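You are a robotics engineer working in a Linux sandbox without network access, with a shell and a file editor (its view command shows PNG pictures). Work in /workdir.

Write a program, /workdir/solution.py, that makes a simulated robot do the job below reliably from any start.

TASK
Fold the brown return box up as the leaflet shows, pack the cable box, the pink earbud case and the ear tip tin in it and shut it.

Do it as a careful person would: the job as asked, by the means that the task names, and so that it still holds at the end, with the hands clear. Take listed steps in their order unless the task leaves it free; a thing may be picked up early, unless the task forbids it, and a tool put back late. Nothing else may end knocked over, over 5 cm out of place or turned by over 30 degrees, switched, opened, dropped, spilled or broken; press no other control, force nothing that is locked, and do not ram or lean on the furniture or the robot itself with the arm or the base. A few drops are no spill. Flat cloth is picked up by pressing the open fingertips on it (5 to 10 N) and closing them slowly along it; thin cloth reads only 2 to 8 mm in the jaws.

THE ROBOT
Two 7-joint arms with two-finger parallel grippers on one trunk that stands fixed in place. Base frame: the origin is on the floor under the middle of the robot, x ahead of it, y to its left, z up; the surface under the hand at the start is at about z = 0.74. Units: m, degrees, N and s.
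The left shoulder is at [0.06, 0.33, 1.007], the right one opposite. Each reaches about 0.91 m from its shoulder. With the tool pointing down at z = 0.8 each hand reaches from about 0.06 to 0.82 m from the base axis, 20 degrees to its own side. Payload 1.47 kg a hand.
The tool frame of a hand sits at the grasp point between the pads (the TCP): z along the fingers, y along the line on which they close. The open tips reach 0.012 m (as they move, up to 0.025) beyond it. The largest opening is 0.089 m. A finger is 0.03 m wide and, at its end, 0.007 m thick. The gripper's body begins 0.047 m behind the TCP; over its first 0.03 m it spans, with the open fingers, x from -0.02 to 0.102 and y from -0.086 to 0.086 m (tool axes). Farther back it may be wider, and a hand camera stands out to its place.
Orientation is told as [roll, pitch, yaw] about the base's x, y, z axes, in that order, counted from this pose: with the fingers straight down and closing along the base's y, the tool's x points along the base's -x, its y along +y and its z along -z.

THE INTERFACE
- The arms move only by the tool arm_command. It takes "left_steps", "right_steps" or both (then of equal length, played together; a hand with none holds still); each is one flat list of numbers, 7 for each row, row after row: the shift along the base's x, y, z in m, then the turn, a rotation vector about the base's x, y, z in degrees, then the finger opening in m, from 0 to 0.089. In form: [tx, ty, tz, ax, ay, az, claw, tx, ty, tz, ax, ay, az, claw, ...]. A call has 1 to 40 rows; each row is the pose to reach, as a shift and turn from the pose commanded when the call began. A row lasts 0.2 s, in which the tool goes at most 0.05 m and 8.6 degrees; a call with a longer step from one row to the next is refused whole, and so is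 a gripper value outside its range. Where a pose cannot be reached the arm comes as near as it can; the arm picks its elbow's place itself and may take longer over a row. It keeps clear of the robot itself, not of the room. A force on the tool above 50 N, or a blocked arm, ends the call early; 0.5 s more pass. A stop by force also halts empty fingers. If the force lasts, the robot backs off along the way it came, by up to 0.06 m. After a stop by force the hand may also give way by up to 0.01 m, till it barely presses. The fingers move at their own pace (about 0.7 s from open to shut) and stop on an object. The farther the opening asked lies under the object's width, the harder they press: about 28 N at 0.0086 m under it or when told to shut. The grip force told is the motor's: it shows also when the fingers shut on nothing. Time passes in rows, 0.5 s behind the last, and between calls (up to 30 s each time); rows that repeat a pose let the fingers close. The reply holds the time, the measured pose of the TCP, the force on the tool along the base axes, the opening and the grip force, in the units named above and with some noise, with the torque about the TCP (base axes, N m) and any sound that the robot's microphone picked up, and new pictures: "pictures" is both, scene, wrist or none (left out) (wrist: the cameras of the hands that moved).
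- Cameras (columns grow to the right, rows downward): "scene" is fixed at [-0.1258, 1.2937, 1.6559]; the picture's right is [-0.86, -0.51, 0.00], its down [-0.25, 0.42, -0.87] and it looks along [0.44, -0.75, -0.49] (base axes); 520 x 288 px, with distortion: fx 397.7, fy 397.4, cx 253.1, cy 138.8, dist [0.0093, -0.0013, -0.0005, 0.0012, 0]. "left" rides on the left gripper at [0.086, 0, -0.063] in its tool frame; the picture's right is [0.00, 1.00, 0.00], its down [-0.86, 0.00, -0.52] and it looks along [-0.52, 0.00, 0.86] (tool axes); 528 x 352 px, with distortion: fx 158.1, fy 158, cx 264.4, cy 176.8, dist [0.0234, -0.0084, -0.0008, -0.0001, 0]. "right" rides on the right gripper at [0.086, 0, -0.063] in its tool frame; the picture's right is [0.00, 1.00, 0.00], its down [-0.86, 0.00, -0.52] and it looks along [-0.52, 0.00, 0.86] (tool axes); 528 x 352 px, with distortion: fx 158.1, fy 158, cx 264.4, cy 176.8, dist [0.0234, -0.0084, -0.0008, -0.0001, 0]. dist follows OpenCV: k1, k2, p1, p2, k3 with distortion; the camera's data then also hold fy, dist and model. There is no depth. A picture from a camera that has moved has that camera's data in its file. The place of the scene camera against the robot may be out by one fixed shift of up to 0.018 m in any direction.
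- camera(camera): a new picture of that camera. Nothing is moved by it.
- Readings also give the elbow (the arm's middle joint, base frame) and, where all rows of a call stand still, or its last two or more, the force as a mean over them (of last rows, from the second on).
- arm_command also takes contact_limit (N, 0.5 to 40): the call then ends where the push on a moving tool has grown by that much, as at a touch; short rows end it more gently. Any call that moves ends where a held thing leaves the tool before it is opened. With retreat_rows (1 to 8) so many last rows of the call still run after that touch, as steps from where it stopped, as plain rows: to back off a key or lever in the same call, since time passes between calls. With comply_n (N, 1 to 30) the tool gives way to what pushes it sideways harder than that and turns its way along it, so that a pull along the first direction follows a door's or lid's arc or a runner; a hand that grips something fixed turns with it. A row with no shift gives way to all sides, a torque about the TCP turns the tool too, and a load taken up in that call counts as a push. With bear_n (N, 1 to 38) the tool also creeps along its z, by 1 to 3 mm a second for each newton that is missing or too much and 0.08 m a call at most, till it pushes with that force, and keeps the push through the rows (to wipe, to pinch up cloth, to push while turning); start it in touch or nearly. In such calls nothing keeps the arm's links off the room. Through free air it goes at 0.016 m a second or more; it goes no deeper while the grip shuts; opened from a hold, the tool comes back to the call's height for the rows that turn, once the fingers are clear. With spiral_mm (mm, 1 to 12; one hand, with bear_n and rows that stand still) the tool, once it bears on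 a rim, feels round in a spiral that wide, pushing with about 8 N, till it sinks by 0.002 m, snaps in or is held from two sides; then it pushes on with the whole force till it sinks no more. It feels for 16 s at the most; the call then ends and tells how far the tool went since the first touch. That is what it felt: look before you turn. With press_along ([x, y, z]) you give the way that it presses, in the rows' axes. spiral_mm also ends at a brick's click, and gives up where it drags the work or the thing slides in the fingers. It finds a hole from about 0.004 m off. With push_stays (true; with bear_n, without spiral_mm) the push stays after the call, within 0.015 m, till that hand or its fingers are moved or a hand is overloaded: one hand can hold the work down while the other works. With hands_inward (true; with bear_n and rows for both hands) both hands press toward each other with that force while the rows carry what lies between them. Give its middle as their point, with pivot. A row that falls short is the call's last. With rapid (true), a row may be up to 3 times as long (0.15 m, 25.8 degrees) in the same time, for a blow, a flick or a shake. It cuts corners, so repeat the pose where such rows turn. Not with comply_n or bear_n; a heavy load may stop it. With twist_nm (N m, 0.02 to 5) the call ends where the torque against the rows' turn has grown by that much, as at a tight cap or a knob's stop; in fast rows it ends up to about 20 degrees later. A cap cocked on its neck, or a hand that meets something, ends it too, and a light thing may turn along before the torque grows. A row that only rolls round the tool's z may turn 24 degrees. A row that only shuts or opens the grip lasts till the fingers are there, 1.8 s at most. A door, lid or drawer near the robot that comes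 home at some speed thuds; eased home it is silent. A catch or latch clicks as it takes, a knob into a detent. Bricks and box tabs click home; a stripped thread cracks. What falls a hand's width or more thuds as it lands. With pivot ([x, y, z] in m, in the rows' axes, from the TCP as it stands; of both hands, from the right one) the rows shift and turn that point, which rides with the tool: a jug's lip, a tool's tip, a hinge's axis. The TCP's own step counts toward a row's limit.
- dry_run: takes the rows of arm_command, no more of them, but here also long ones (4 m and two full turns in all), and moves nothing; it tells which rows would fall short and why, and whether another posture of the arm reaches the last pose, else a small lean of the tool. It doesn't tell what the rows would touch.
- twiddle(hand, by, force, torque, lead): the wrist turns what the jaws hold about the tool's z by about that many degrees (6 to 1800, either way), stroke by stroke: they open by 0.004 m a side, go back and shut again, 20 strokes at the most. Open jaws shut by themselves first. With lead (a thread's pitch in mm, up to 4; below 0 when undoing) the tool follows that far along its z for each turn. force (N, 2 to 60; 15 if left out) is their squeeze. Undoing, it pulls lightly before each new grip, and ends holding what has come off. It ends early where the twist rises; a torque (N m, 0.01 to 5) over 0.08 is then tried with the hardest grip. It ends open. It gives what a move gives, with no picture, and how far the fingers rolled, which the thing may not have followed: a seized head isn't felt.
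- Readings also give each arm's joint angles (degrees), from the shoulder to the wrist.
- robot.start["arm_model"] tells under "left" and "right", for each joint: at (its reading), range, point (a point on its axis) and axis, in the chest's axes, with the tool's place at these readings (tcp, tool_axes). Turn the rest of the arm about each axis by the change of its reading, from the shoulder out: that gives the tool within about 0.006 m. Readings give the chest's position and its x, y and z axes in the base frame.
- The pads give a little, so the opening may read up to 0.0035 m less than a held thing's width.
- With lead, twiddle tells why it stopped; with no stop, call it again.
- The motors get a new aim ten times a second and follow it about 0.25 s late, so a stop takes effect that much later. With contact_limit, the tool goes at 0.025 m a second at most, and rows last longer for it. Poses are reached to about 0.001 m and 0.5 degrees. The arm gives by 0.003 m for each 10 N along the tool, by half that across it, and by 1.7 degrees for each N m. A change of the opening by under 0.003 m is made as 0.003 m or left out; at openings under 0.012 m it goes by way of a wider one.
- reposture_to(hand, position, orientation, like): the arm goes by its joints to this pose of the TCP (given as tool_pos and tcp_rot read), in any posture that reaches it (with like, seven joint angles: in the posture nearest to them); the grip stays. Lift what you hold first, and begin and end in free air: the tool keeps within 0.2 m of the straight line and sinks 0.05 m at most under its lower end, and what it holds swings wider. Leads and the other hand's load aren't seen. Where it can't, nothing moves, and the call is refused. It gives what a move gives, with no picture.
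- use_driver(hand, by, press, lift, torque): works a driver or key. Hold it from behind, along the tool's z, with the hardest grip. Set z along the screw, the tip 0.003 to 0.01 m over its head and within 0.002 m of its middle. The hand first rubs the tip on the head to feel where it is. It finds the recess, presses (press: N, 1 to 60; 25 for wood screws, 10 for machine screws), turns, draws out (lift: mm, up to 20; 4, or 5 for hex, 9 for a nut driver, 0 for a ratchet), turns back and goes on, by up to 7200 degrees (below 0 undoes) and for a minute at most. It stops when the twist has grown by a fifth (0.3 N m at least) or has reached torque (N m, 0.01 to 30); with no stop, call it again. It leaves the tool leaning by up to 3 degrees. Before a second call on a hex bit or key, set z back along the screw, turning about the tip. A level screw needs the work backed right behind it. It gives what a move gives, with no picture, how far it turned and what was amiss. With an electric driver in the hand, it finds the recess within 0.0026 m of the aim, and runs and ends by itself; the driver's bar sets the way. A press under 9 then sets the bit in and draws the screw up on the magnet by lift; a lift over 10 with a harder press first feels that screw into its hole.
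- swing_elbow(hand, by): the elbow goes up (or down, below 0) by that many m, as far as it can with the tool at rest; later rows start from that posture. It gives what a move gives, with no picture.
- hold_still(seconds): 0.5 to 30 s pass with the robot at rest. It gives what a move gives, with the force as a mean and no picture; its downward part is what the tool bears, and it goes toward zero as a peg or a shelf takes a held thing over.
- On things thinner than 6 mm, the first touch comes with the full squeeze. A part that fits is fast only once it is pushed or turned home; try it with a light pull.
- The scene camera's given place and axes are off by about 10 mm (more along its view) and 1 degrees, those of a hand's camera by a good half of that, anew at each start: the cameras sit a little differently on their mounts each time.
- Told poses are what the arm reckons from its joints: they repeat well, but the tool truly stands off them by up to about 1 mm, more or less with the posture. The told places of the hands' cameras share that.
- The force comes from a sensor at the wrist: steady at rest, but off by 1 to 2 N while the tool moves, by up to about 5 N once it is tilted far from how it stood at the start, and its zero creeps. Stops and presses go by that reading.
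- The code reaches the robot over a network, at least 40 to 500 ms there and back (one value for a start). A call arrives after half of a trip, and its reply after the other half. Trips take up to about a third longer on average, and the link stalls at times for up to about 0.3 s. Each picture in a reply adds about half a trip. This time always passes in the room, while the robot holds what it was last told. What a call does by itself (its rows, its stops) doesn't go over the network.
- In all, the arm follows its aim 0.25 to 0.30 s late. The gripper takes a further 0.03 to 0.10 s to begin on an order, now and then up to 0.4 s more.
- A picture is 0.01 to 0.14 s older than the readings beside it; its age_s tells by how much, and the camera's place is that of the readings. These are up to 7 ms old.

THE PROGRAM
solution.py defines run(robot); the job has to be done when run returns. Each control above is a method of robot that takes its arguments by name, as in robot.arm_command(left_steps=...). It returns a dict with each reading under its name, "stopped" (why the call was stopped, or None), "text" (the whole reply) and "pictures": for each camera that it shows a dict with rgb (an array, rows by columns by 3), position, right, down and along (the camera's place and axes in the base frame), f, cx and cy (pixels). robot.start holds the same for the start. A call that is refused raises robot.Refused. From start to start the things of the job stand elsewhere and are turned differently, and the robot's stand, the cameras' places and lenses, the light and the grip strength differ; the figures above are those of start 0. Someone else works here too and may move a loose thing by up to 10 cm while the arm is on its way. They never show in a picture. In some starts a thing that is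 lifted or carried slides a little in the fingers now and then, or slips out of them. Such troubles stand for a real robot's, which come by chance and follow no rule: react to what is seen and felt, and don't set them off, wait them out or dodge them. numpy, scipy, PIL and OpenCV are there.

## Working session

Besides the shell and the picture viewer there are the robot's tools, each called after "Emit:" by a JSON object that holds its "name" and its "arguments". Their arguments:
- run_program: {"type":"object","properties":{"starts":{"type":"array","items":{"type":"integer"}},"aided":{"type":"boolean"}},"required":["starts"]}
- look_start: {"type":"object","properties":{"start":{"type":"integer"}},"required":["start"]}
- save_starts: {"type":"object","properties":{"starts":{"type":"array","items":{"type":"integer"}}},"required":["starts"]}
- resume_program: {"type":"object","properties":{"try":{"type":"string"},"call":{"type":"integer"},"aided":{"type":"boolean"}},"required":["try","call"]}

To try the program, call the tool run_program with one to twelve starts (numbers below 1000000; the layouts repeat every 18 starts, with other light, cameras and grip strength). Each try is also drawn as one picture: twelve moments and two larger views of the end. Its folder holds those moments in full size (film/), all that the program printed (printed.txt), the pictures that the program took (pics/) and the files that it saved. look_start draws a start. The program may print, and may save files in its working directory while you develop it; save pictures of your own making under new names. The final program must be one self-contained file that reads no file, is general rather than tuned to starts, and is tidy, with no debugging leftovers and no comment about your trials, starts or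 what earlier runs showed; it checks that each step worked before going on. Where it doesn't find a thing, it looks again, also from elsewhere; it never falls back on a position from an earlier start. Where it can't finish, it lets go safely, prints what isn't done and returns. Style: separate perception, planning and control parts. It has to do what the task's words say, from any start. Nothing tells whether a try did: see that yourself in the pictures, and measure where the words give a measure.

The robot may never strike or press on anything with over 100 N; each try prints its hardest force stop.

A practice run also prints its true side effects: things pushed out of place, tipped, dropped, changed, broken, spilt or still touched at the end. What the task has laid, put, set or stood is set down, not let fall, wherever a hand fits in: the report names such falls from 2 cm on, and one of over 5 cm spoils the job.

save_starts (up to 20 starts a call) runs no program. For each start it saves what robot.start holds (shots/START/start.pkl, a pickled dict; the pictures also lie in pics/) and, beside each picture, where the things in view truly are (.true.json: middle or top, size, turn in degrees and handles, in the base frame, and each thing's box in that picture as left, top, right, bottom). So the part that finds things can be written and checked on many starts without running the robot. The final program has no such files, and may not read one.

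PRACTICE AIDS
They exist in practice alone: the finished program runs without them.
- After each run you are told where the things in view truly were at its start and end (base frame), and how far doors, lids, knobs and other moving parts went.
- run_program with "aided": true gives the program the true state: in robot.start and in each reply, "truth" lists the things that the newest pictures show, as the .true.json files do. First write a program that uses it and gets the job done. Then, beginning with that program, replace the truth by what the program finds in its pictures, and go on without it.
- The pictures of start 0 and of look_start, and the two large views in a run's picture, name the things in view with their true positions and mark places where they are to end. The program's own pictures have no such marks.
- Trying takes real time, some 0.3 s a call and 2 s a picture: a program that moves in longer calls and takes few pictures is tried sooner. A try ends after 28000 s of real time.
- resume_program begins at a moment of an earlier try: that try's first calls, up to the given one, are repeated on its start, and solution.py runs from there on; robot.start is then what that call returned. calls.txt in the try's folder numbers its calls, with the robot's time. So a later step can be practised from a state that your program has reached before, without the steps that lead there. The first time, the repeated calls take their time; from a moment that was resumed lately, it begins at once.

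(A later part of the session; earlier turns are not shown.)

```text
truly, at the end (base frame, m): brown return box middle [0.504, -0.008, 0.741], turned 180.0 degrees; cable box middle [0.707, -0.3, 0.749], turned 7.0 degrees; brown return box inside top [0.504, -0.009, 0.743], turned 180.0 degrees; pink earbud case middle [0.32, -0.328, 0.751], turned 87.0 degrees; ear tip tin middle [0.444, -0.333, 0.748], turned 172.0 degrees; brown return box lid flap middle [0.503, -0.195, 0.862], turned to 60.0 degrees (shut 90.0, open 0.0); brown return box right lid wing middle [0.418, -0.144, 0.823], turned to 95.4 degrees (shut 90.0, open 0.0); green wide plug middle [0.48, 0.31, 0.744], turned -90.0 degrees; green narrow plug middle [0.479, 0.258, 0.744], turned -90.0 degrees; green lead middle [0.37, 0.284, 0.742]; brown return box lid middle [0.503, -0.153, 0.807], turned to -0.4 degrees (shut 90.0, open 0.0); blue narrow plug middle [0.479, 0.376, 0.744], turned -90.0 degrees; blue lead middle [0.37, 0.402, 0.742]; blue wide plug middle [0.48, 0.428, 0.744], turned -90.0 degrees; brown return box left lid wing middle [0.588, -0.145, 0.823], turned to 95.2 degrees (shut 90.0, open 0.0); repaired phone middle [0.651, 0.252, 0.783], turned -90.0 degrees
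truly, parts that move: brown return box left back ear turns from 90 (shut) to 0 (open) degrees: 0 at the start, -72.5 to 159.4 on the way, 90.4 at the end; brown return box left side turns from 90 (shut) to 0 (open) degrees: 0 at the start, 0 to 159 on the way, 91.3 at the end; brown return box left lid wing turns from 90 (shut) to 0 (open) degrees: 0 at the start, 0 to 163.4 on the way, 95.2 at the end; brown return box back wall turns from 90 (shut) to 0 (open) degrees: -0 at the start, -1.3 to 90.1 on the way, 38.1 at the end; brown return box lid turns from 90 (shut) to 0 (open) degrees: -0 at the start, -0.4 to 1.2 on the way, -0.4 at the end; brown return box left front ear turns from 90 (shut) to 0 (open) degrees: -0 at the start, -72.6 to 157.3 on the way, 89.6 at the end; brown return box lid flap turns from 90 (shut) to 0 (open) degrees: -0 at the start, -0 to 107.3 on the way, 60 at the end; brown return box front wall turns from 90 (shut) to 0 (open) degrees: -0 at the start, -0.1 to 90.6 on the way, 89.4 at the end
pack the cable box: the jaws missed the cable box
pack the cable box: a finger met something beside the cable box
pack the cable box: a finger met something beside the cable box
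pack the cable box: a finger met something beside the cable box
pack the cable box: a finger met something beside the cable box
pack the cable box: a finger met something beside the cable box
Not done: pack the cable box; pack the earbud case; pack the ear tip tin; shut the lid

start 47016: the program ran to its end; ended at 875 s after 351 calls; force stops 0; side effects: none; picture: runs/070_start47016/film.png
truly, at the start (base frame, m): brown return box middle [0.584, 0.054, 0.741], turned -83.0 degrees; cable box middle [0.682, -0.189, 0.749], turned -42.0 degrees; brown return box inside top [0.585, 0.054, 0.743], turned -83.0 degrees; pink earbud case middle [0.472, 0.31, 0.751], turned 129.0 degrees; ear tip tin middle [0.434, -0.07, 0.748], turned -87.0 degrees; brown return box left front ear middle [0.483, 0.16, 0.741], turned to -0.0 degrees (shut 90.0, open 0.0); brown return box inner wall middle [0.441, 0.038, 0.741], turned to -0.0 degrees (shut 90.0, open 0.0); brown return box wall top middle [0.469, 0.041, 0.741], turned to -0.0 degrees (shut 90.0, open 0.0); brown return box left side middle [0.57, 0.17, 0.741], turned to 0.0 degrees (shut 90.0, open 0.0); brown return box front wall middle [0.497, 0.044, 0.741], turned to -0.0 degrees (shut 90.0, open 0.0); brown return box right front ear middle [0.51, -0.071, 0.741], turned to 0.0 degrees (shut 90.0, open 0.0); brown return box right side middle [0.597, -0.062, 0.741], turned to 0.0 degrees (shut 90.0, open 0.0); brown return box left back ear middle [0.656, 0.18, 0.741], turned to 0.0 degrees (shut 90.0, open 0.0); brown return box back wall middle [0.67, 0.064, 0.741], turned to -0.0 degrees (shut 90.0, open 0.0); green lead middle [0.469, 0.434, 0.742]; green narrow plug middle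 [0.579, 0.408, 0.744], turned -90.0 degrees
truly, at the end (base frame, m): brown return box middle [0.512, 0.023, 0.741], turned -179.0 degrees; brown return box inside top [0.512, 0.021, 0.743], turned -179.0 degrees; green lead middle [0.469, 0.434, 0.742]; green narrow plug middle [0.579, 0.408, 0.744], turned -90.0 degrees; green wide plug middle [0.58, 0.46, 0.744], turned -90.0 degrees; brown return box wall top middle [0.512, 0.081, 0.792], turned to 83.1 degrees (shut 90.0, open 0.0); brown return box back wall middle [0.513, -0.04, 0.767], turned to 87.4 degrees (shut 90.0, open 0.0); brown return box front wall middle [0.512, 0.084, 0.767], turned to 89.5 degrees (shut 90.0, open 0.0); brown return box inner wall middle [0.512, 0.077, 0.768], turned to 96.0 degrees (shut 90.0, open 0.0); brown return box lid flap middle [0.512, 0.073, 0.773], turned to 87.9 degrees (shut 90.0, open 0.0); blue lead middle [0.47, 0.552, 0.742]; brown return box lid middle [0.512, 0.015, 0.792], turned to 91.7 degrees (shut 90.0, open 0.0); brown return box right side middle [0.421, 0.022, 0.767], turned to 91.4 degrees (shut 90.0, open 0.0); repaired phone middle [0.751, 0.402, 0.783], turned -90.0 degrees; brown return box left lid wing middle [0.598, 0.019, 0.774], turned to 94.8 degrees (shut 90.0, open 0.0); brown return box left side middle [0.603, 0.023, 0.767], turned to 91.3 degrees (shut 90.0, open 0.0)
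truly, parts that move: brown return box left front ear turns from 90 (shut) to 0 (open) degrees: -0 at the start, -69.9 to 157.4 on the way, 89.6 at the end; brown return box inner wall turns from 90 (shut) to 0 (open) degrees: -0 at the start, -0 to 109.3 on the way, 96 at the end; brown return box wall top turns from 90 (shut) to 0 (open) degrees: -0 at the start, -0 to 98.5 on the way, 83.1 at the end; brown return box left side turns from 90 (shut) to 0 (open) degrees: 0 at the start, 0 to 158.2 on the way, 91.3 at the end; brown return box front wall turns from 90 (shut) to 0 (open) degrees: -0 at the start, -0.1 to 90.5 on the way, 89.5 at the end; brown return box right front ear turns from 90 (shut) to 0 (open) degrees: 0 at the start, -71 to 160.1 on the way, 89.6 at the end; brown return box right side turns from 90 (shut) to 0 (open) degrees: 0 at the start, 0 to 158.5 on the way, 91.4 at the end; brown return box left back ear turns from 90 (shut) to 0 (open) degrees: 0 at the start, -69.9 to 159.5 on the way, 89.5 at the end

start 47017: the program ran to its end; ended at 901 s after 351 calls; force stops 0; side effects: none; picture: runs/070_start47017/film.png
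truly, at the start (base frame, m): brown return box middle [0.571, 0.039, 0.741], turned -89.0 degrees; cable box middle [0.683, -0.181, 0.749], turned 53.0 degrees; brown return box inside top [0.573, 0.039, 0.743], turned -89.0 degrees; pink earbud case middle [0.429, 0.234, 0.751], turned -5.0 degrees; ear tip tin middle [0.561, -0.183, 0.748], turned -35.0 degrees; brown return box left front ear middle [0.482, 0.154, 0.741], turned to -0.0 degrees (shut 90.0, open 0.0); brown return box right front ear middle [0.485, -0.079, 0.741], turned to -0.0 degrees (shut 90.0, open 0.0); brown return box left side middle [0.57, 0.156, 0.741], turned to 0.0 degrees (shut 90.0, open 0.0); brown return box right side middle [0.573, -0.078, 0.741], turned to 0.0 degrees (shut 90.0, open 0.0); green narrow plug middle [0.579, 0.408, 0.744], turned -90.0 degrees; green lead middle [0.469, 0.434, 0.742]; brown return box left back ear middle [0.656, 0.156, 0.741], turned to 0.0 degrees (shut 90.0, open 0.0); brown return box front wall middle [0.484, 0.038, 0.741], turned to -0.0 degrees (shut 90.0, open 0.0); brown return box wall top middle [0.456, 0.038, 0.741], turned to -0.0 degrees (shut 90.0, open 0.0); green wide plug middle [0.58, 0.46, 0.744], turned -90.0 degrees; brown return box inner wall middle [0.428, 0.037, 0.741], turned to -0.0 degrees (shut 90.0, open 0.0)
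truly, at the end (base frame, m): brown return box inside top [0.512, 0.025, 0.743], turned -179.0 degrees; green lead middle [0.469, 0.434, 0.742]; green narrow plug middle [0.579, 0.408, 0.744], turned -90.0 degrees; green wide plug middle [0.58, 0.46, 0.744], turned -90.0 degrees; brown return box wall top middle [0.511, 0.085, 0.792], turned to 83.2 degrees (shut 90.0, open 0.0); brown return box back wall middle [0.513, -0.036, 0.767], turned to 87.5 degrees (shut 90.0, open 0.0); brown return box front wall middle [0.511, 0.088, 0.767], turned to 89.5 degrees (shut 90.0, open 0.0); brown return box inner wall middle [0.511, 0.081, 0.768], turned to 95.9 degrees (shut 90.0, open 0.0); blue lead middle [0.47, 0.552, 0.742]; brown return box lid middle [0.512, 0.019, 0.791], turned to 93.2 degrees (shut 90.0, open 0.0); brown return box right side middle [0.421, 0.025, 0.767], turned to 91.4 degrees (shut 90.0, open 0.0); repaired phone middle [0.751, 0.402, 0.783], turned -90.0 degrees; brown return box left lid wing middle [0.598, 0.023, 0.772], turned to 94.3 degrees (shut 90.0, open 0.0); brown return box left side middle [0.603, 0.028, 0.767], turned to 91.4 degrees (shut 90.0, open 0.0); duster middle [0.583, -0.566, 0.761], its own corners [[0.541, -0.483, 0.751], [0.58, -0.535, 0.741], [0.683, -0.622, 0.754], [0.547, -0.492, 0.762]], 21% lying open; repaired phone middle [0.751, 0.486, 0.783], turned -90.0 degrees
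truly, parts that move: brown return box left front ear turns from 90 (shut) to 0 (open) degrees: -0 at the start, -70.6 to 160 on the way, 89.6 at the end; brown return box right front ear turns from 90 (shut) to 0 (open) degrees: -0 at the start, -69.2 to 157.7 on the way, 89.6 at the end; brown return box left side turns from 90 (shut) to 0 (open) degrees: 0 at the start, 0 to 158.4 on the way, 91.4 at the end; brown return box right side turns from 90 (shut) to 0 (open) degrees: 0 at the start, 0 to 158 on the way, 91.4 at the end; brown return box left back ear turns from 90 (shut) to 0 (open) degrees: 0 at the start, -70.6 to 160.7 on the way, 89.5 at the end; brown return box front wall turns from 90 (shut) to 0 (open) degrees: -0 at the start, -0.1 to 90.5 on the way, 89.5 at the end; brown return box wall top turns from 90 (shut) to 0 (open) degrees: -0 at the start, -0 to 98.5 on the way, 83.2 at the end; brown return box inner wall turns from 90 (shut) to 0 (open) degrees: -0 at the start, -0 to 109.4 on the way, 95.9 at the end

start 47018: the program ran to its end; ended at 809 s after 338 calls; force stops 0; side effects: none; picture: runs/070_start47018/film.png
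truly, at the start (base frame, m): brown return box middle [0.428, -0.032, 0.741], turned -98.0 degrees; cable box middle [0.369, -0.221, 0.749], turned -45.0 degrees; brown return box inside top [0.429, -0.032, 0.743], turned -98.0 degrees; pink earbud case middle [0.276, 0.256, 0.751], turned 116.0 degrees; ear tip tin middle [0.256, -0.192, 0.748], turned -156.0 degrees; brown return box left side middle [0.443, 0.084, 0.741], turned to 0.0 degrees (shut 90.0, open 0.0); brown return box left front ear middle [0.357, 0.095, 0.741], turned to -0.0 degrees (shut 90.0, open 0.0); brown return box left back ear middle [0.529, 0.072, 0.741], turned to 0.0 degrees (shut 90.0, open 0.0); brown return box front wall middle [0.342, -0.02, 0.741], turned to -0.0 degrees (shut 90.0, open 0.0); brown return box left lid wing middle [0.611, 0.049, 0.741], turned to 0.0 degrees (shut 90.0, open 0.0); brown return box back wall middle [0.514, -0.044, 0.741], turned to -0.0 degrees (shut 90.0, open 0.0); brown return box wall top middle [0.314, -0.016, 0.741], turned to -0.0 degrees (shut 90.0, open 0.0); brown return box inner wall middle [0.286, -0.013, 0.741], turned to -0.0 degrees (shut 90.0, open 0.0); brown return box lid middle [0.594, -0.055, 0.741], turned to -0.0 degrees (shut 90.0, open 0.0); brown return box right side middle [0.412, -0.147, 0.741], turned to 0.0 degrees (shut 90.0, open 0.0); brown return box right front ear middle [0.325, -0.135, 0.741], turned to -0.0 degrees (shut 90.0, open 0.0)
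truly, at the end (base frame, m): brown return box inside top [0.478, 0.023, 0.743], turned 179.0 degrees; green narrow plug middle [0.429, 0.408, 0.744], turned -90.0 degrees; green wide plug middle [0.43, 0.46, 0.744], turned -90.0 degrees; repaired phone middle [0.601, 0.402, 0.783], turned -90.0 degrees; green lead middle [0.319, 0.434, 0.742]; brown return box wall top middle [0.479, 0.083, 0.792], turned to 85.0 degrees (shut 90.0, open 0.0); blue narrow plug middle [0.429, 0.526, 0.744], turned -90.0 degrees; brown return box back wall middle [0.477, -0.038, 0.767], turned to 87.5 degrees (shut 90.0, open 0.0); brown return box front wall middle [0.479, 0.087, 0.767], turned to 89.4 degrees (shut 90.0, open 0.0); brown return box inner wall middle [0.479, 0.08, 0.767], turned to 94.2 degrees (shut 90.0, open 0.0); brown return box lid flap middle [0.479, 0.075, 0.771], turned to 87.1 degrees (shut 90.0, open 0.0); brown return box lid middle [0.478, 0.018, 0.791], turned to 92.5 degrees (shut 90.0, open 0.0); blue lead middle [0.32, 0.552, 0.742]; blue wide plug middle [0.43, 0.578, 0.744], turned -90.0 degrees; brown return box right side middle [0.387, 0.027, 0.767], turned to 91.3 degrees (shut 90.0, open 0.0); duster middle [0.433, -0.566, 0.761], its own corners [[0.391, -0.484, 0.751], [0.43, -0.535, 0.741], [0.533, -0.623, 0.754], [0.397, -0.492, 0.762]], 21% lying open
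truly, parts that move: brown return box left side turns from 90 (shut) to 0 (open) degrees: 0 at the start, 0 to 158.6 on the way, 91.3 at the end; brown return box left front ear turns from 90 (shut) to 0 (open) degrees: -0 at the start, -71.3 to 158.6 on the way, 89.6 at the end; brown return box left back ear turns from 90 (shut) to 0 (open) degrees: 0 at the start, -71.3 to 158.6 on the way, 89.5 at the end; brown return box front wall turns from 90 (shut) to 0 (open) degrees: -0 at the start, -0.1 to 90.5 on the way, 89.4 at the end; brown return box left lid wing turns from 90 (shut) to 0 (open) degrees: 0 at the start, 0 to 164 on the way, 94.9 at the end; brown return box back wall turns from 90 (shut) to 0 (open) degrees: -0 at the start, -1.4 to 90.5 on the way, 87.5 at the end; brown return box wall top turns from 90 (shut) to 0 (open) degrees: -0 at the start, -0 to 98.6 on the way, 85 at the end; brown return box inner wall turns from 90 (shut) to 0 (open) degrees: -0 at the start, -0 to 108.7 on the way, 94.2 at the end

start 47019: the program ran to its end; ended at 948 s after 370 calls; force stops 0; side effects: none; picture: runs/070_start47019/film.png
truly, at the start (base frame, m): brown return box middle [0.371, -0.061, 0.741], turned -98.0 degrees; cable box middle [0.463, -0.268, 0.749], turned 150.0 degrees; brown return box inside top [0.372, -0.061, 0.743], turned -98.0 degrees; pink earbud case middle [0.326, 0.202, 0.751], turned 140.0 degrees; ear tip tin middle [0.357, -0.26, 0.748], turned 70.0 degrees; brown return box left back ear middle [0.473, 0.042, 0.741], turned to 0.0 degrees (shut 90.0, open 0.0); brown return box left side middle [0.387, 0.054, 0.741], turned to 0.0 degrees (shut 90.0, open 0.0); brown return box left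 lid wing middle [0.555, 0.019, 0.741], turned to 0.0 degrees (shut 90.0, open 0.0); brown return box back wall middle [0.457, -0.074, 0.741], turned to -0.0 degrees (shut 90.0, open 0.0); brown return box left front ear middle [0.301, 0.066, 0.741], turned to -0.0 degrees (shut 90.0, open 0.0); brown return box lid middle [0.537, -0.085, 0.741], turned to -0.0 degrees (shut 90.0, open 0.0); brown return box right lid wing middle [0.525, -0.19, 0.741], turned to 0.0 degrees (shut 90.0, open 0.0); brown return box right back ear middle [0.44, -0.189, 0.741], turned to 0.0 degrees (shut 90.0, open 0.0); brown return box front wall middle [0.285, -0.049, 0.741], turned to -0.0 degrees (shut 90.0, open 0.0); brown return box lid flap middle [0.613, -0.096, 0.741], turned to -0.0 degrees (shut 90.0, open 0.0); brown return box wall top middle [0.257, -0.045, 0.741], turned to -0.0 degrees (shut 90.0, open 0.0)
truly, at the end (base frame, m): brown return box inside top [0.502, 0.024, 0.743], turned 179.0 degrees; green narrow plug middle [0.479, 0.308, 0.744], turned -90.0 degrees; green wide plug middle [0.48, 0.36, 0.744], turned -90.0 degrees; green lead middle [0.37, 0.334, 0.742]; blue narrow plug middle [0.479, 0.426, 0.744], turned -90.0 degrees; blue lead middle [0.37, 0.452, 0.742]; blue wide plug middle [0.48, 0.478, 0.744], turned -90.0 degrees; repaired phone middle [0.651, 0.302, 0.783], turned -90.0 degrees; repaired phone middle [0.651, 0.386, 0.783], turned -90.0 degrees; brown return box wall top middle [0.503, 0.084, 0.792], turned to 84.2 degrees (shut 90.0, open 0.0); brown return box back wall middle [0.501, -0.037, 0.767], turned to 87.5 degrees (shut 90.0, open 0.0); brown return box front wall middle [0.503, 0.087, 0.767], turned to 89.5 degrees (shut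 90.0, open 0.0); brown return box inner wall middle [0.503, 0.08, 0.768], turned to 94.9 degrees (shut 90.0, open 0.0); brown return box lid flap middle [0.503, 0.076, 0.77], turned to 86.8 degrees (shut 90.0, open 0.0); brown return box lid middle [0.502, 0.018, 0.791], turned to 92.9 degrees (shut 90.0, open 0.0); brown return box right side middle [0.411, 0.027, 0.767], turned to 91.4 degrees (shut 90.0, open 0.0)
truly, parts that move: brown return box left back ear turns from 90 (shut) to 0 (open) degrees: 0 at the start, -72 to 160.5 on the way, 89.5 at the end; brown return box left side turns from 90 (shut) to 0 (open) degrees: 0 at the start, 0 to 158.8 on the way, 91.4 at the end; brown return box left lid wing turns from 90 (shut) to 0 (open) degrees: 0 at the start, 0 to 162.8 on the way, 95.2 at the end; brown return box back wall turns from 90 (shut) to 0 (open) degrees: -0 at the start, -1.3 to 90.6 on the way, 87.5 at the end; brown return box left front ear turns from 90 (shut) to 0 (open) degrees: -0 at the start, -72.1 to 159.7 on the way, 89.6 at the end; brown return box lid turns from 90 (shut) to 0 (open) degrees: -0 at the start, -0.6 to 92.9 on the way, 92.9 at the end; brown return box right lid wing turns from 90 (shut) to 0 (open) degrees: 0 at the start, 0 to 163 on the way, 95.3 at the end; brown return box right back ear turns from 90 (shut) to 0 (open) degrees: 0 at the start, -73.9 to 161.2 on the way, 89.5 at the end
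raise the right side: stopped in row 6 (left hand): the held thing left the tool; the commanded pose is now the measured one
raise the right side: the jaws missed the ear tip tin

start 47020: the program ran to its end; ended at 964 s after 365 calls; force stops 0; side effects: none; picture: runs/070_start47020/film.png
truly, at the start (base frame, m): brown return box middle [0.539, -0.29, 0.741], turned 173.0 degrees; cable box middle [0.299, -0.355, 0.749], turned -95.0 degrees; brown return box inside top [0.539, -0.292, 0.743], turned 173.0 degrees; pink earbud case middle [0.302, -0.034, 0.751], turned 0.0 degrees; ear tip tin middle [0.35, -0.214, 0.748], turned 44.0 degrees; brown return box right lid wing middle [0.414, -0.448, 0.741], turned to 0.0 degrees (shut 90.0, open 0.0); brown return box lid flap middle [0.51, -0.534, 0.741], turned to -0.0 degrees (shut 90.0, open 0.0); duster middle [0.433, -0.716, 0.761], its own corners [[0.391, -0.634, 0.751], [0.43, -0.685, 0.741], [0.533, -0.773, 0.754], [0.397, -0.642, 0.762]], 21% lying open; brown return box right back ear middle [0.413, -0.362, 0.741], turned to 0.0 degrees (shut 90.0, open 0.0); brown return box lid middle [0.519, -0.457, 0.741], turned to -0.0 degrees (shut 90.0, open 0.0); brown return box right front ear middle [0.434, -0.189, 0.741], turned to -0.0 degrees (shut 90.0, open 0.0); brown return box inner wall middle [0.556, -0.148, 0.741], turned to 0.0 degrees (shut 90.0, open 0.0); brown return box back wall middle [0.529, -0.376, 0.741], turned to -0.0 degrees (shut 90.0, open 0.0); brown return box wall top middle [0.553, -0.176, 0.741], turned to 0.0 degrees (shut 90.0, open 0.0); brown return box front wall middle [0.549, -0.204, 0.741], turned to -0.0 degrees (shut 90.0, open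 0.0); brown return box right side middle [0.423, -0.276, 0.741], turned to -0.0 degrees (shut 90.0, open 0.0)
truly, at the end (base frame, m): brown return box inside top [0.474, -0.001, 0.743], turned -180.0 degrees; green wide plug middle [0.43, 0.31, 0.744], turned -90.0 degrees; green narrow plug middle [0.429, 0.258, 0.744], turned -90.0 degrees; blue narrow plug middle [0.429, 0.376, 0.744], turned -90.0 degrees; green lead middle [0.319, 0.284, 0.742]; repaired phone middle [0.601, 0.252, 0.783], turned -90.0 degrees; blue wide plug middle [0.43, 0.428, 0.744], turned -90.0 degrees; repaired phone middle [0.601, 0.336, 0.783], turned -90.0 degrees; blue lead middle [0.32, 0.402, 0.742]; repaired phone middle [0.601, 0.42, 0.783], turned -90.0 degrees; brown return box wall top middle [0.474, 0.059, 0.792], turned to 83.2 degrees (shut 90.0, open 0.0); brown return box back wall middle [0.475, -0.062, 0.767], turned to 87.4 degrees (shut 90.0, open 0.0); brown return box front wall middle [0.474, 0.063, 0.767], turned to 89.5 degrees (shut 90.0, open 0.0); brown return box inner wall middle [0.474, 0.055, 0.768], turned to 95.9 degrees (shut 90.0, open 0.0); brown return box lid flap middle [0.474, 0.051, 0.772], turned to 87.6 degrees (shut 90.0, open 0.0); brown return box lid middle [0.474, -0.006, 0.792], turned to 92.1 degrees (shut 90.0, open 0.0)
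truly, parts that move: brown return box right lid wing turns from 90 (shut) to 0 (open) degrees: 0 at the start, 0 to 161.9 on the way, 94.7 at the end; brown return box lid flap turns from 90 (shut) to 0 (open) degrees: -0 at the start, -0 to 106.4 on the way, 87.6 at the end; brown return box right back ear turns from 90 (shut) to 0 (open) degrees: 0 at the start, -74.7 to 160.7 on the way, 89.5 at the end; brown return box lid turns from 90 (shut) to 0 (open) degrees: -0 at the start, -0.4 to 92.1 on the way, 92.1 at the end; brown return box right front ear turns from 90 (shut) to 0 (open) degrees: -0 at the start, -74.7 to 154.5 on the way, 89.6 at the end; brown return box inner wall turns from 90 (shut) to 0 (open) degrees: 0 at the start, 0 to 104.1 on the way, 95.9 at the end; brown return box back wall turns from 90 (shut) to 0 (open) degrees: -0 at the start, -1.2 to 90.5 on the way, 87.4 at the end; brown return box wall top turns from 90 (shut) to 0 (open) degrees: 0 at the start, 0 to 98.5 on the way, 83.2 at the end

start 47021: the program ran to its end; ended at 816 s after 343 calls; force stops 0; side effects: none; picture: runs/070_start47021/film.png
truly, at the start (base frame, m): brown return box middle [0.447, -0.126, 0.741], turned -57.0 degrees; cable box middle [0.445, -0.359, 0.749], turned -34.0 degrees; brown return box inside top [0.448, -0.125, 0.743], turned -57.0 degrees; pink earbud case middle [0.405, 0.154, 0.751], turned -12.0 degrees; ear tip tin middle [0.581, -0.331, 0.748], turned 22.0 degrees; brown return box left back ear middle [0.457, 0.019, 0.741], turned to 0.0 degrees (shut 90.0, open 0.0); brown return box right front ear middle [0.436, -0.271, 0.741], turned to -0.0 degrees (shut 90.0, open 0.0); brown return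 box left lid wing middle [0.534, 0.055, 0.741], turned to 0.0 degrees (shut 90.0, open 0.0); brown return box left side middle [0.384, -0.028, 0.741], turned to 0.0 degrees (shut 90.0, open 0.0); brown return box back wall middle [0.52, -0.079, 0.741], turned to -0.0 degrees (shut 90.0, open 0.0); brown return box lid middle [0.589, -0.035, 0.741], turned to -0.0 degrees (shut 90.0, open 0.0); brown return box right side middle [0.51, -0.224, 0.741], turned to -0.0 degrees (shut 90.0, open 0.0); brown return box left front ear middle [0.31, -0.075, 0.741], turned to -0.0 degrees (shut 90.0, open 0.0); duster middle [0.533, -0.716, 0.761], its own corners [[0.491, -0.633, 0.751], [0.53, -0.685, 0.741], [0.633, -0.772, 0.754], [0.497, -0.642, 0.762]], 21% lying open; brown return box lid flap middle [0.653, 0.006, 0.741], turned to 0.0 degrees (shut 90.0, open 0.0); brown return box front wall middle [0.374, -0.173, 0.741], turned to -0.0 degrees (shut 90.0, open 0.0)
truly, at the end (base frame, m): brown return box inside top [0.502, 0.012, 0.743], turned -179.0 degrees; green lead middle [0.419, 0.284, 0.742]; green wide plug middle [0.53, 0.31, 0.744], turned -90.0 degrees; blue lead middle [0.42, 0.402, 0.742]; green narrow plug middle [0.529, 0.258, 0.744], turned -90.0 degrees; blue narrow plug middle [0.529, 0.376, 0.744], turned -90.0 degrees; blue wide plug middle [0.53, 0.428, 0.744], turned -90.0 degrees; brown return box wall top middle [0.501, 0.072, 0.792], turned to 85.8 degrees (shut 90.0, open 0.0); brown return box back wall middle [0.502, -0.049, 0.767], turned to 87.4 degrees (shut 90.0, open 0.0); brown return box front wall middle [0.501, 0.075, 0.767], turned to 89.4 degrees (shut 90.0, open 0.0); brown return box inner wall middle [0.501, 0.068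, 0.767], turned to 93.3 degrees (shut 90.0, open 0.0); brown return box lid flap middle [0.501, 0.064, 0.773], turned to 87.9 degrees (shut 90.0, open 0.0); repaired phone middle [0.701, 0.336, 0.783], turned -90.0 degrees; repaired phone middle [0.701, 0.252, 0.783], turned -90.0 degrees; brown return box lid middle [0.502, 0.006, 0.792], turned to 91.6 degrees (shut 90.0, open 0.0); repaired phone middle [0.701, 0.42, 0.783], turned -90.0 degrees
truly, parts that move: brown return box left back ear turns from 90 (shut) to 0 (open) degrees: 0 at the start, -72.5 to 158.6 on the way, 89.8 at the end; brown return box right front ear turns from 90 (shut) to 0 (open) degrees: -0 at the start, -73.3 to 159.2 on the way, 89.6 at the end; brown return box left lid wing turns from 90 (shut) to 0 (open) degrees: 0 at the start, 0 to 162 on the way, 94.3 at the end; brown return box left side turns from 90 (shut) to 0 (open) degrees: 0 at the start, 0 to 159 on the way, 91.4 at the end; brown return box back wall turns from 90 (shut) to 0 (open) degrees: -0 at the start, -1.3 to 90.6 on the way, 87.4 at the end; brown return box lid turns from 90 (shut) to 0 (open) degrees: -0 at the start, -0.3 to 91.6 on the way, 91.6 at the end; brown return box right side turns from 90 (shut) to 0 (open) degrees: -0 at the start, -0 to 159.3 on the way, 91.4 at the end; brown return box left front ear turns from 90 (shut) to 0 (open) degrees: -0 at the start, -72.5 to 158.1 on the way, 89.6 at the end
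```

```bash
cd /workdir; ls runs/070_start47015/pics/*.png | xargs -n1 basename | tr '\n' ' '; echo; tail -90 runs/070_start47015/calls.txt | cut -c1-150
```

```text
000_left.png 000_right.png 000_scene.png 008_left.png 009_right.png 011_left.png 012_right.png 016_right.png 033_right.png 051_right.png 057_right.png 079_right.png 087_left.png 092_left.png 112_left.png 118_right.png 137_right.png 142_right.png 147_right.png 159_right.png 166_left.png 171_left.png 183_left.png 186_left.png 207_left.png 226_right.png 228_right.png 239_right.png 243_right.png 249_right.png 266_right.png 268_right.png 290_right.png 292_right.png 309_right.png 314_right.png 323_right.png 326_right.png 329_right.png 339_left.png 340_right.png 345_right.png 348_right.png 358_left.png 359_right.png 364_right.png 367_right.png 377_left.png 378_right.png 383_right.png 386_right.png 395_left.png 396_right.png 402_right.png 405_right.png 414_left.png 415_right.png 421_right.png 424_right.png 
291 684.8 s arm_command
292 684.9 s camera
293 685.2 s camera
294 689.3 s arm_command
295 691.6 s arm_command
296 693.0 s arm_command
297 696.0 s arm_command
298 696.1 s camera
299 698.8 s arm_command
300 703.0 s arm_command
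301 703.1 s camera
302 704.4 s arm_command
303 707.5 s arm_command
304 708.5 s arm_command
305 710.4 s arm_command
306 711.8 s arm_command
307 716.1 s arm_command
308 717.1 s arm_command
309 719.6 s arm_command
310 719.7 s camera
311 720.0 s camera
312 724.1 s arm_command
313 726.3 s arm_command
314 727.8 s arm_command
315 730.6 s arm_command
316 730.7 s camera
317 733.4 s arm_command
318 737.5 s arm_command
319 737.5 s camera
320 738.9 s arm_command
321 741.9 s arm_command
322 742.9 s arm_command
323 744.8 s arm_command
324 746.2 s arm_command
325 750.5 s arm_command
326 751.5 s arm_command
327 754.0 s arm_command
328 754.0 s camera
329 754.3 s camera
330 758.5 s arm_command
331 760.8 s arm_command
332 762.2 s arm_command
333 765.1 s arm_command
334 765.2 s camera
335 769.0 s arm_command
336 773.1 s arm_command
337 773.2 s camera
338 774.5 s arm_command
339 777.7 s arm_command
340 778.7 s arm_command
341 780.6 s arm_command
342 782.0 s arm_command
343 786.3 s arm_command
344 787.3 s arm_command
345 789.8 s arm_command
346 789.9 s camera
347 790.1 s camera
348 794.2 s arm_command
349 796.4 s arm_command
350 797.9 s arm_command
351 800.7 s arm_command
352 800.8 s camera
353 804.2 s arm_command
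354 808.3 s arm_command
355 808.4 s camera
356 809.7 s arm_command
357 813.0 s arm_command
358 814.1 s arm_command
359 815.9 s arm_command
360 817.4 s arm_command
361 821.6 s arm_command
362 822.7 s arm_command
363 825.1 s arm_command
364 825.2 s camera
365 825.5 s camera
366 830.1 s arm_command
367 832.3 s arm_command
368 833.8 s arm_command
369 836.8 s arm_command
370 836.9 s camera
371 839.4 s arm_command
372 843.5 s arm_command
373 843.5 s camera
374 844.8 s arm_command
375 848.2 s arm_command
376 849.2 s arm_command
377 851.1 s arm_command
378 852.5 s arm_command
379 856.8 s arm_command
380 857.8 s arm_command
```

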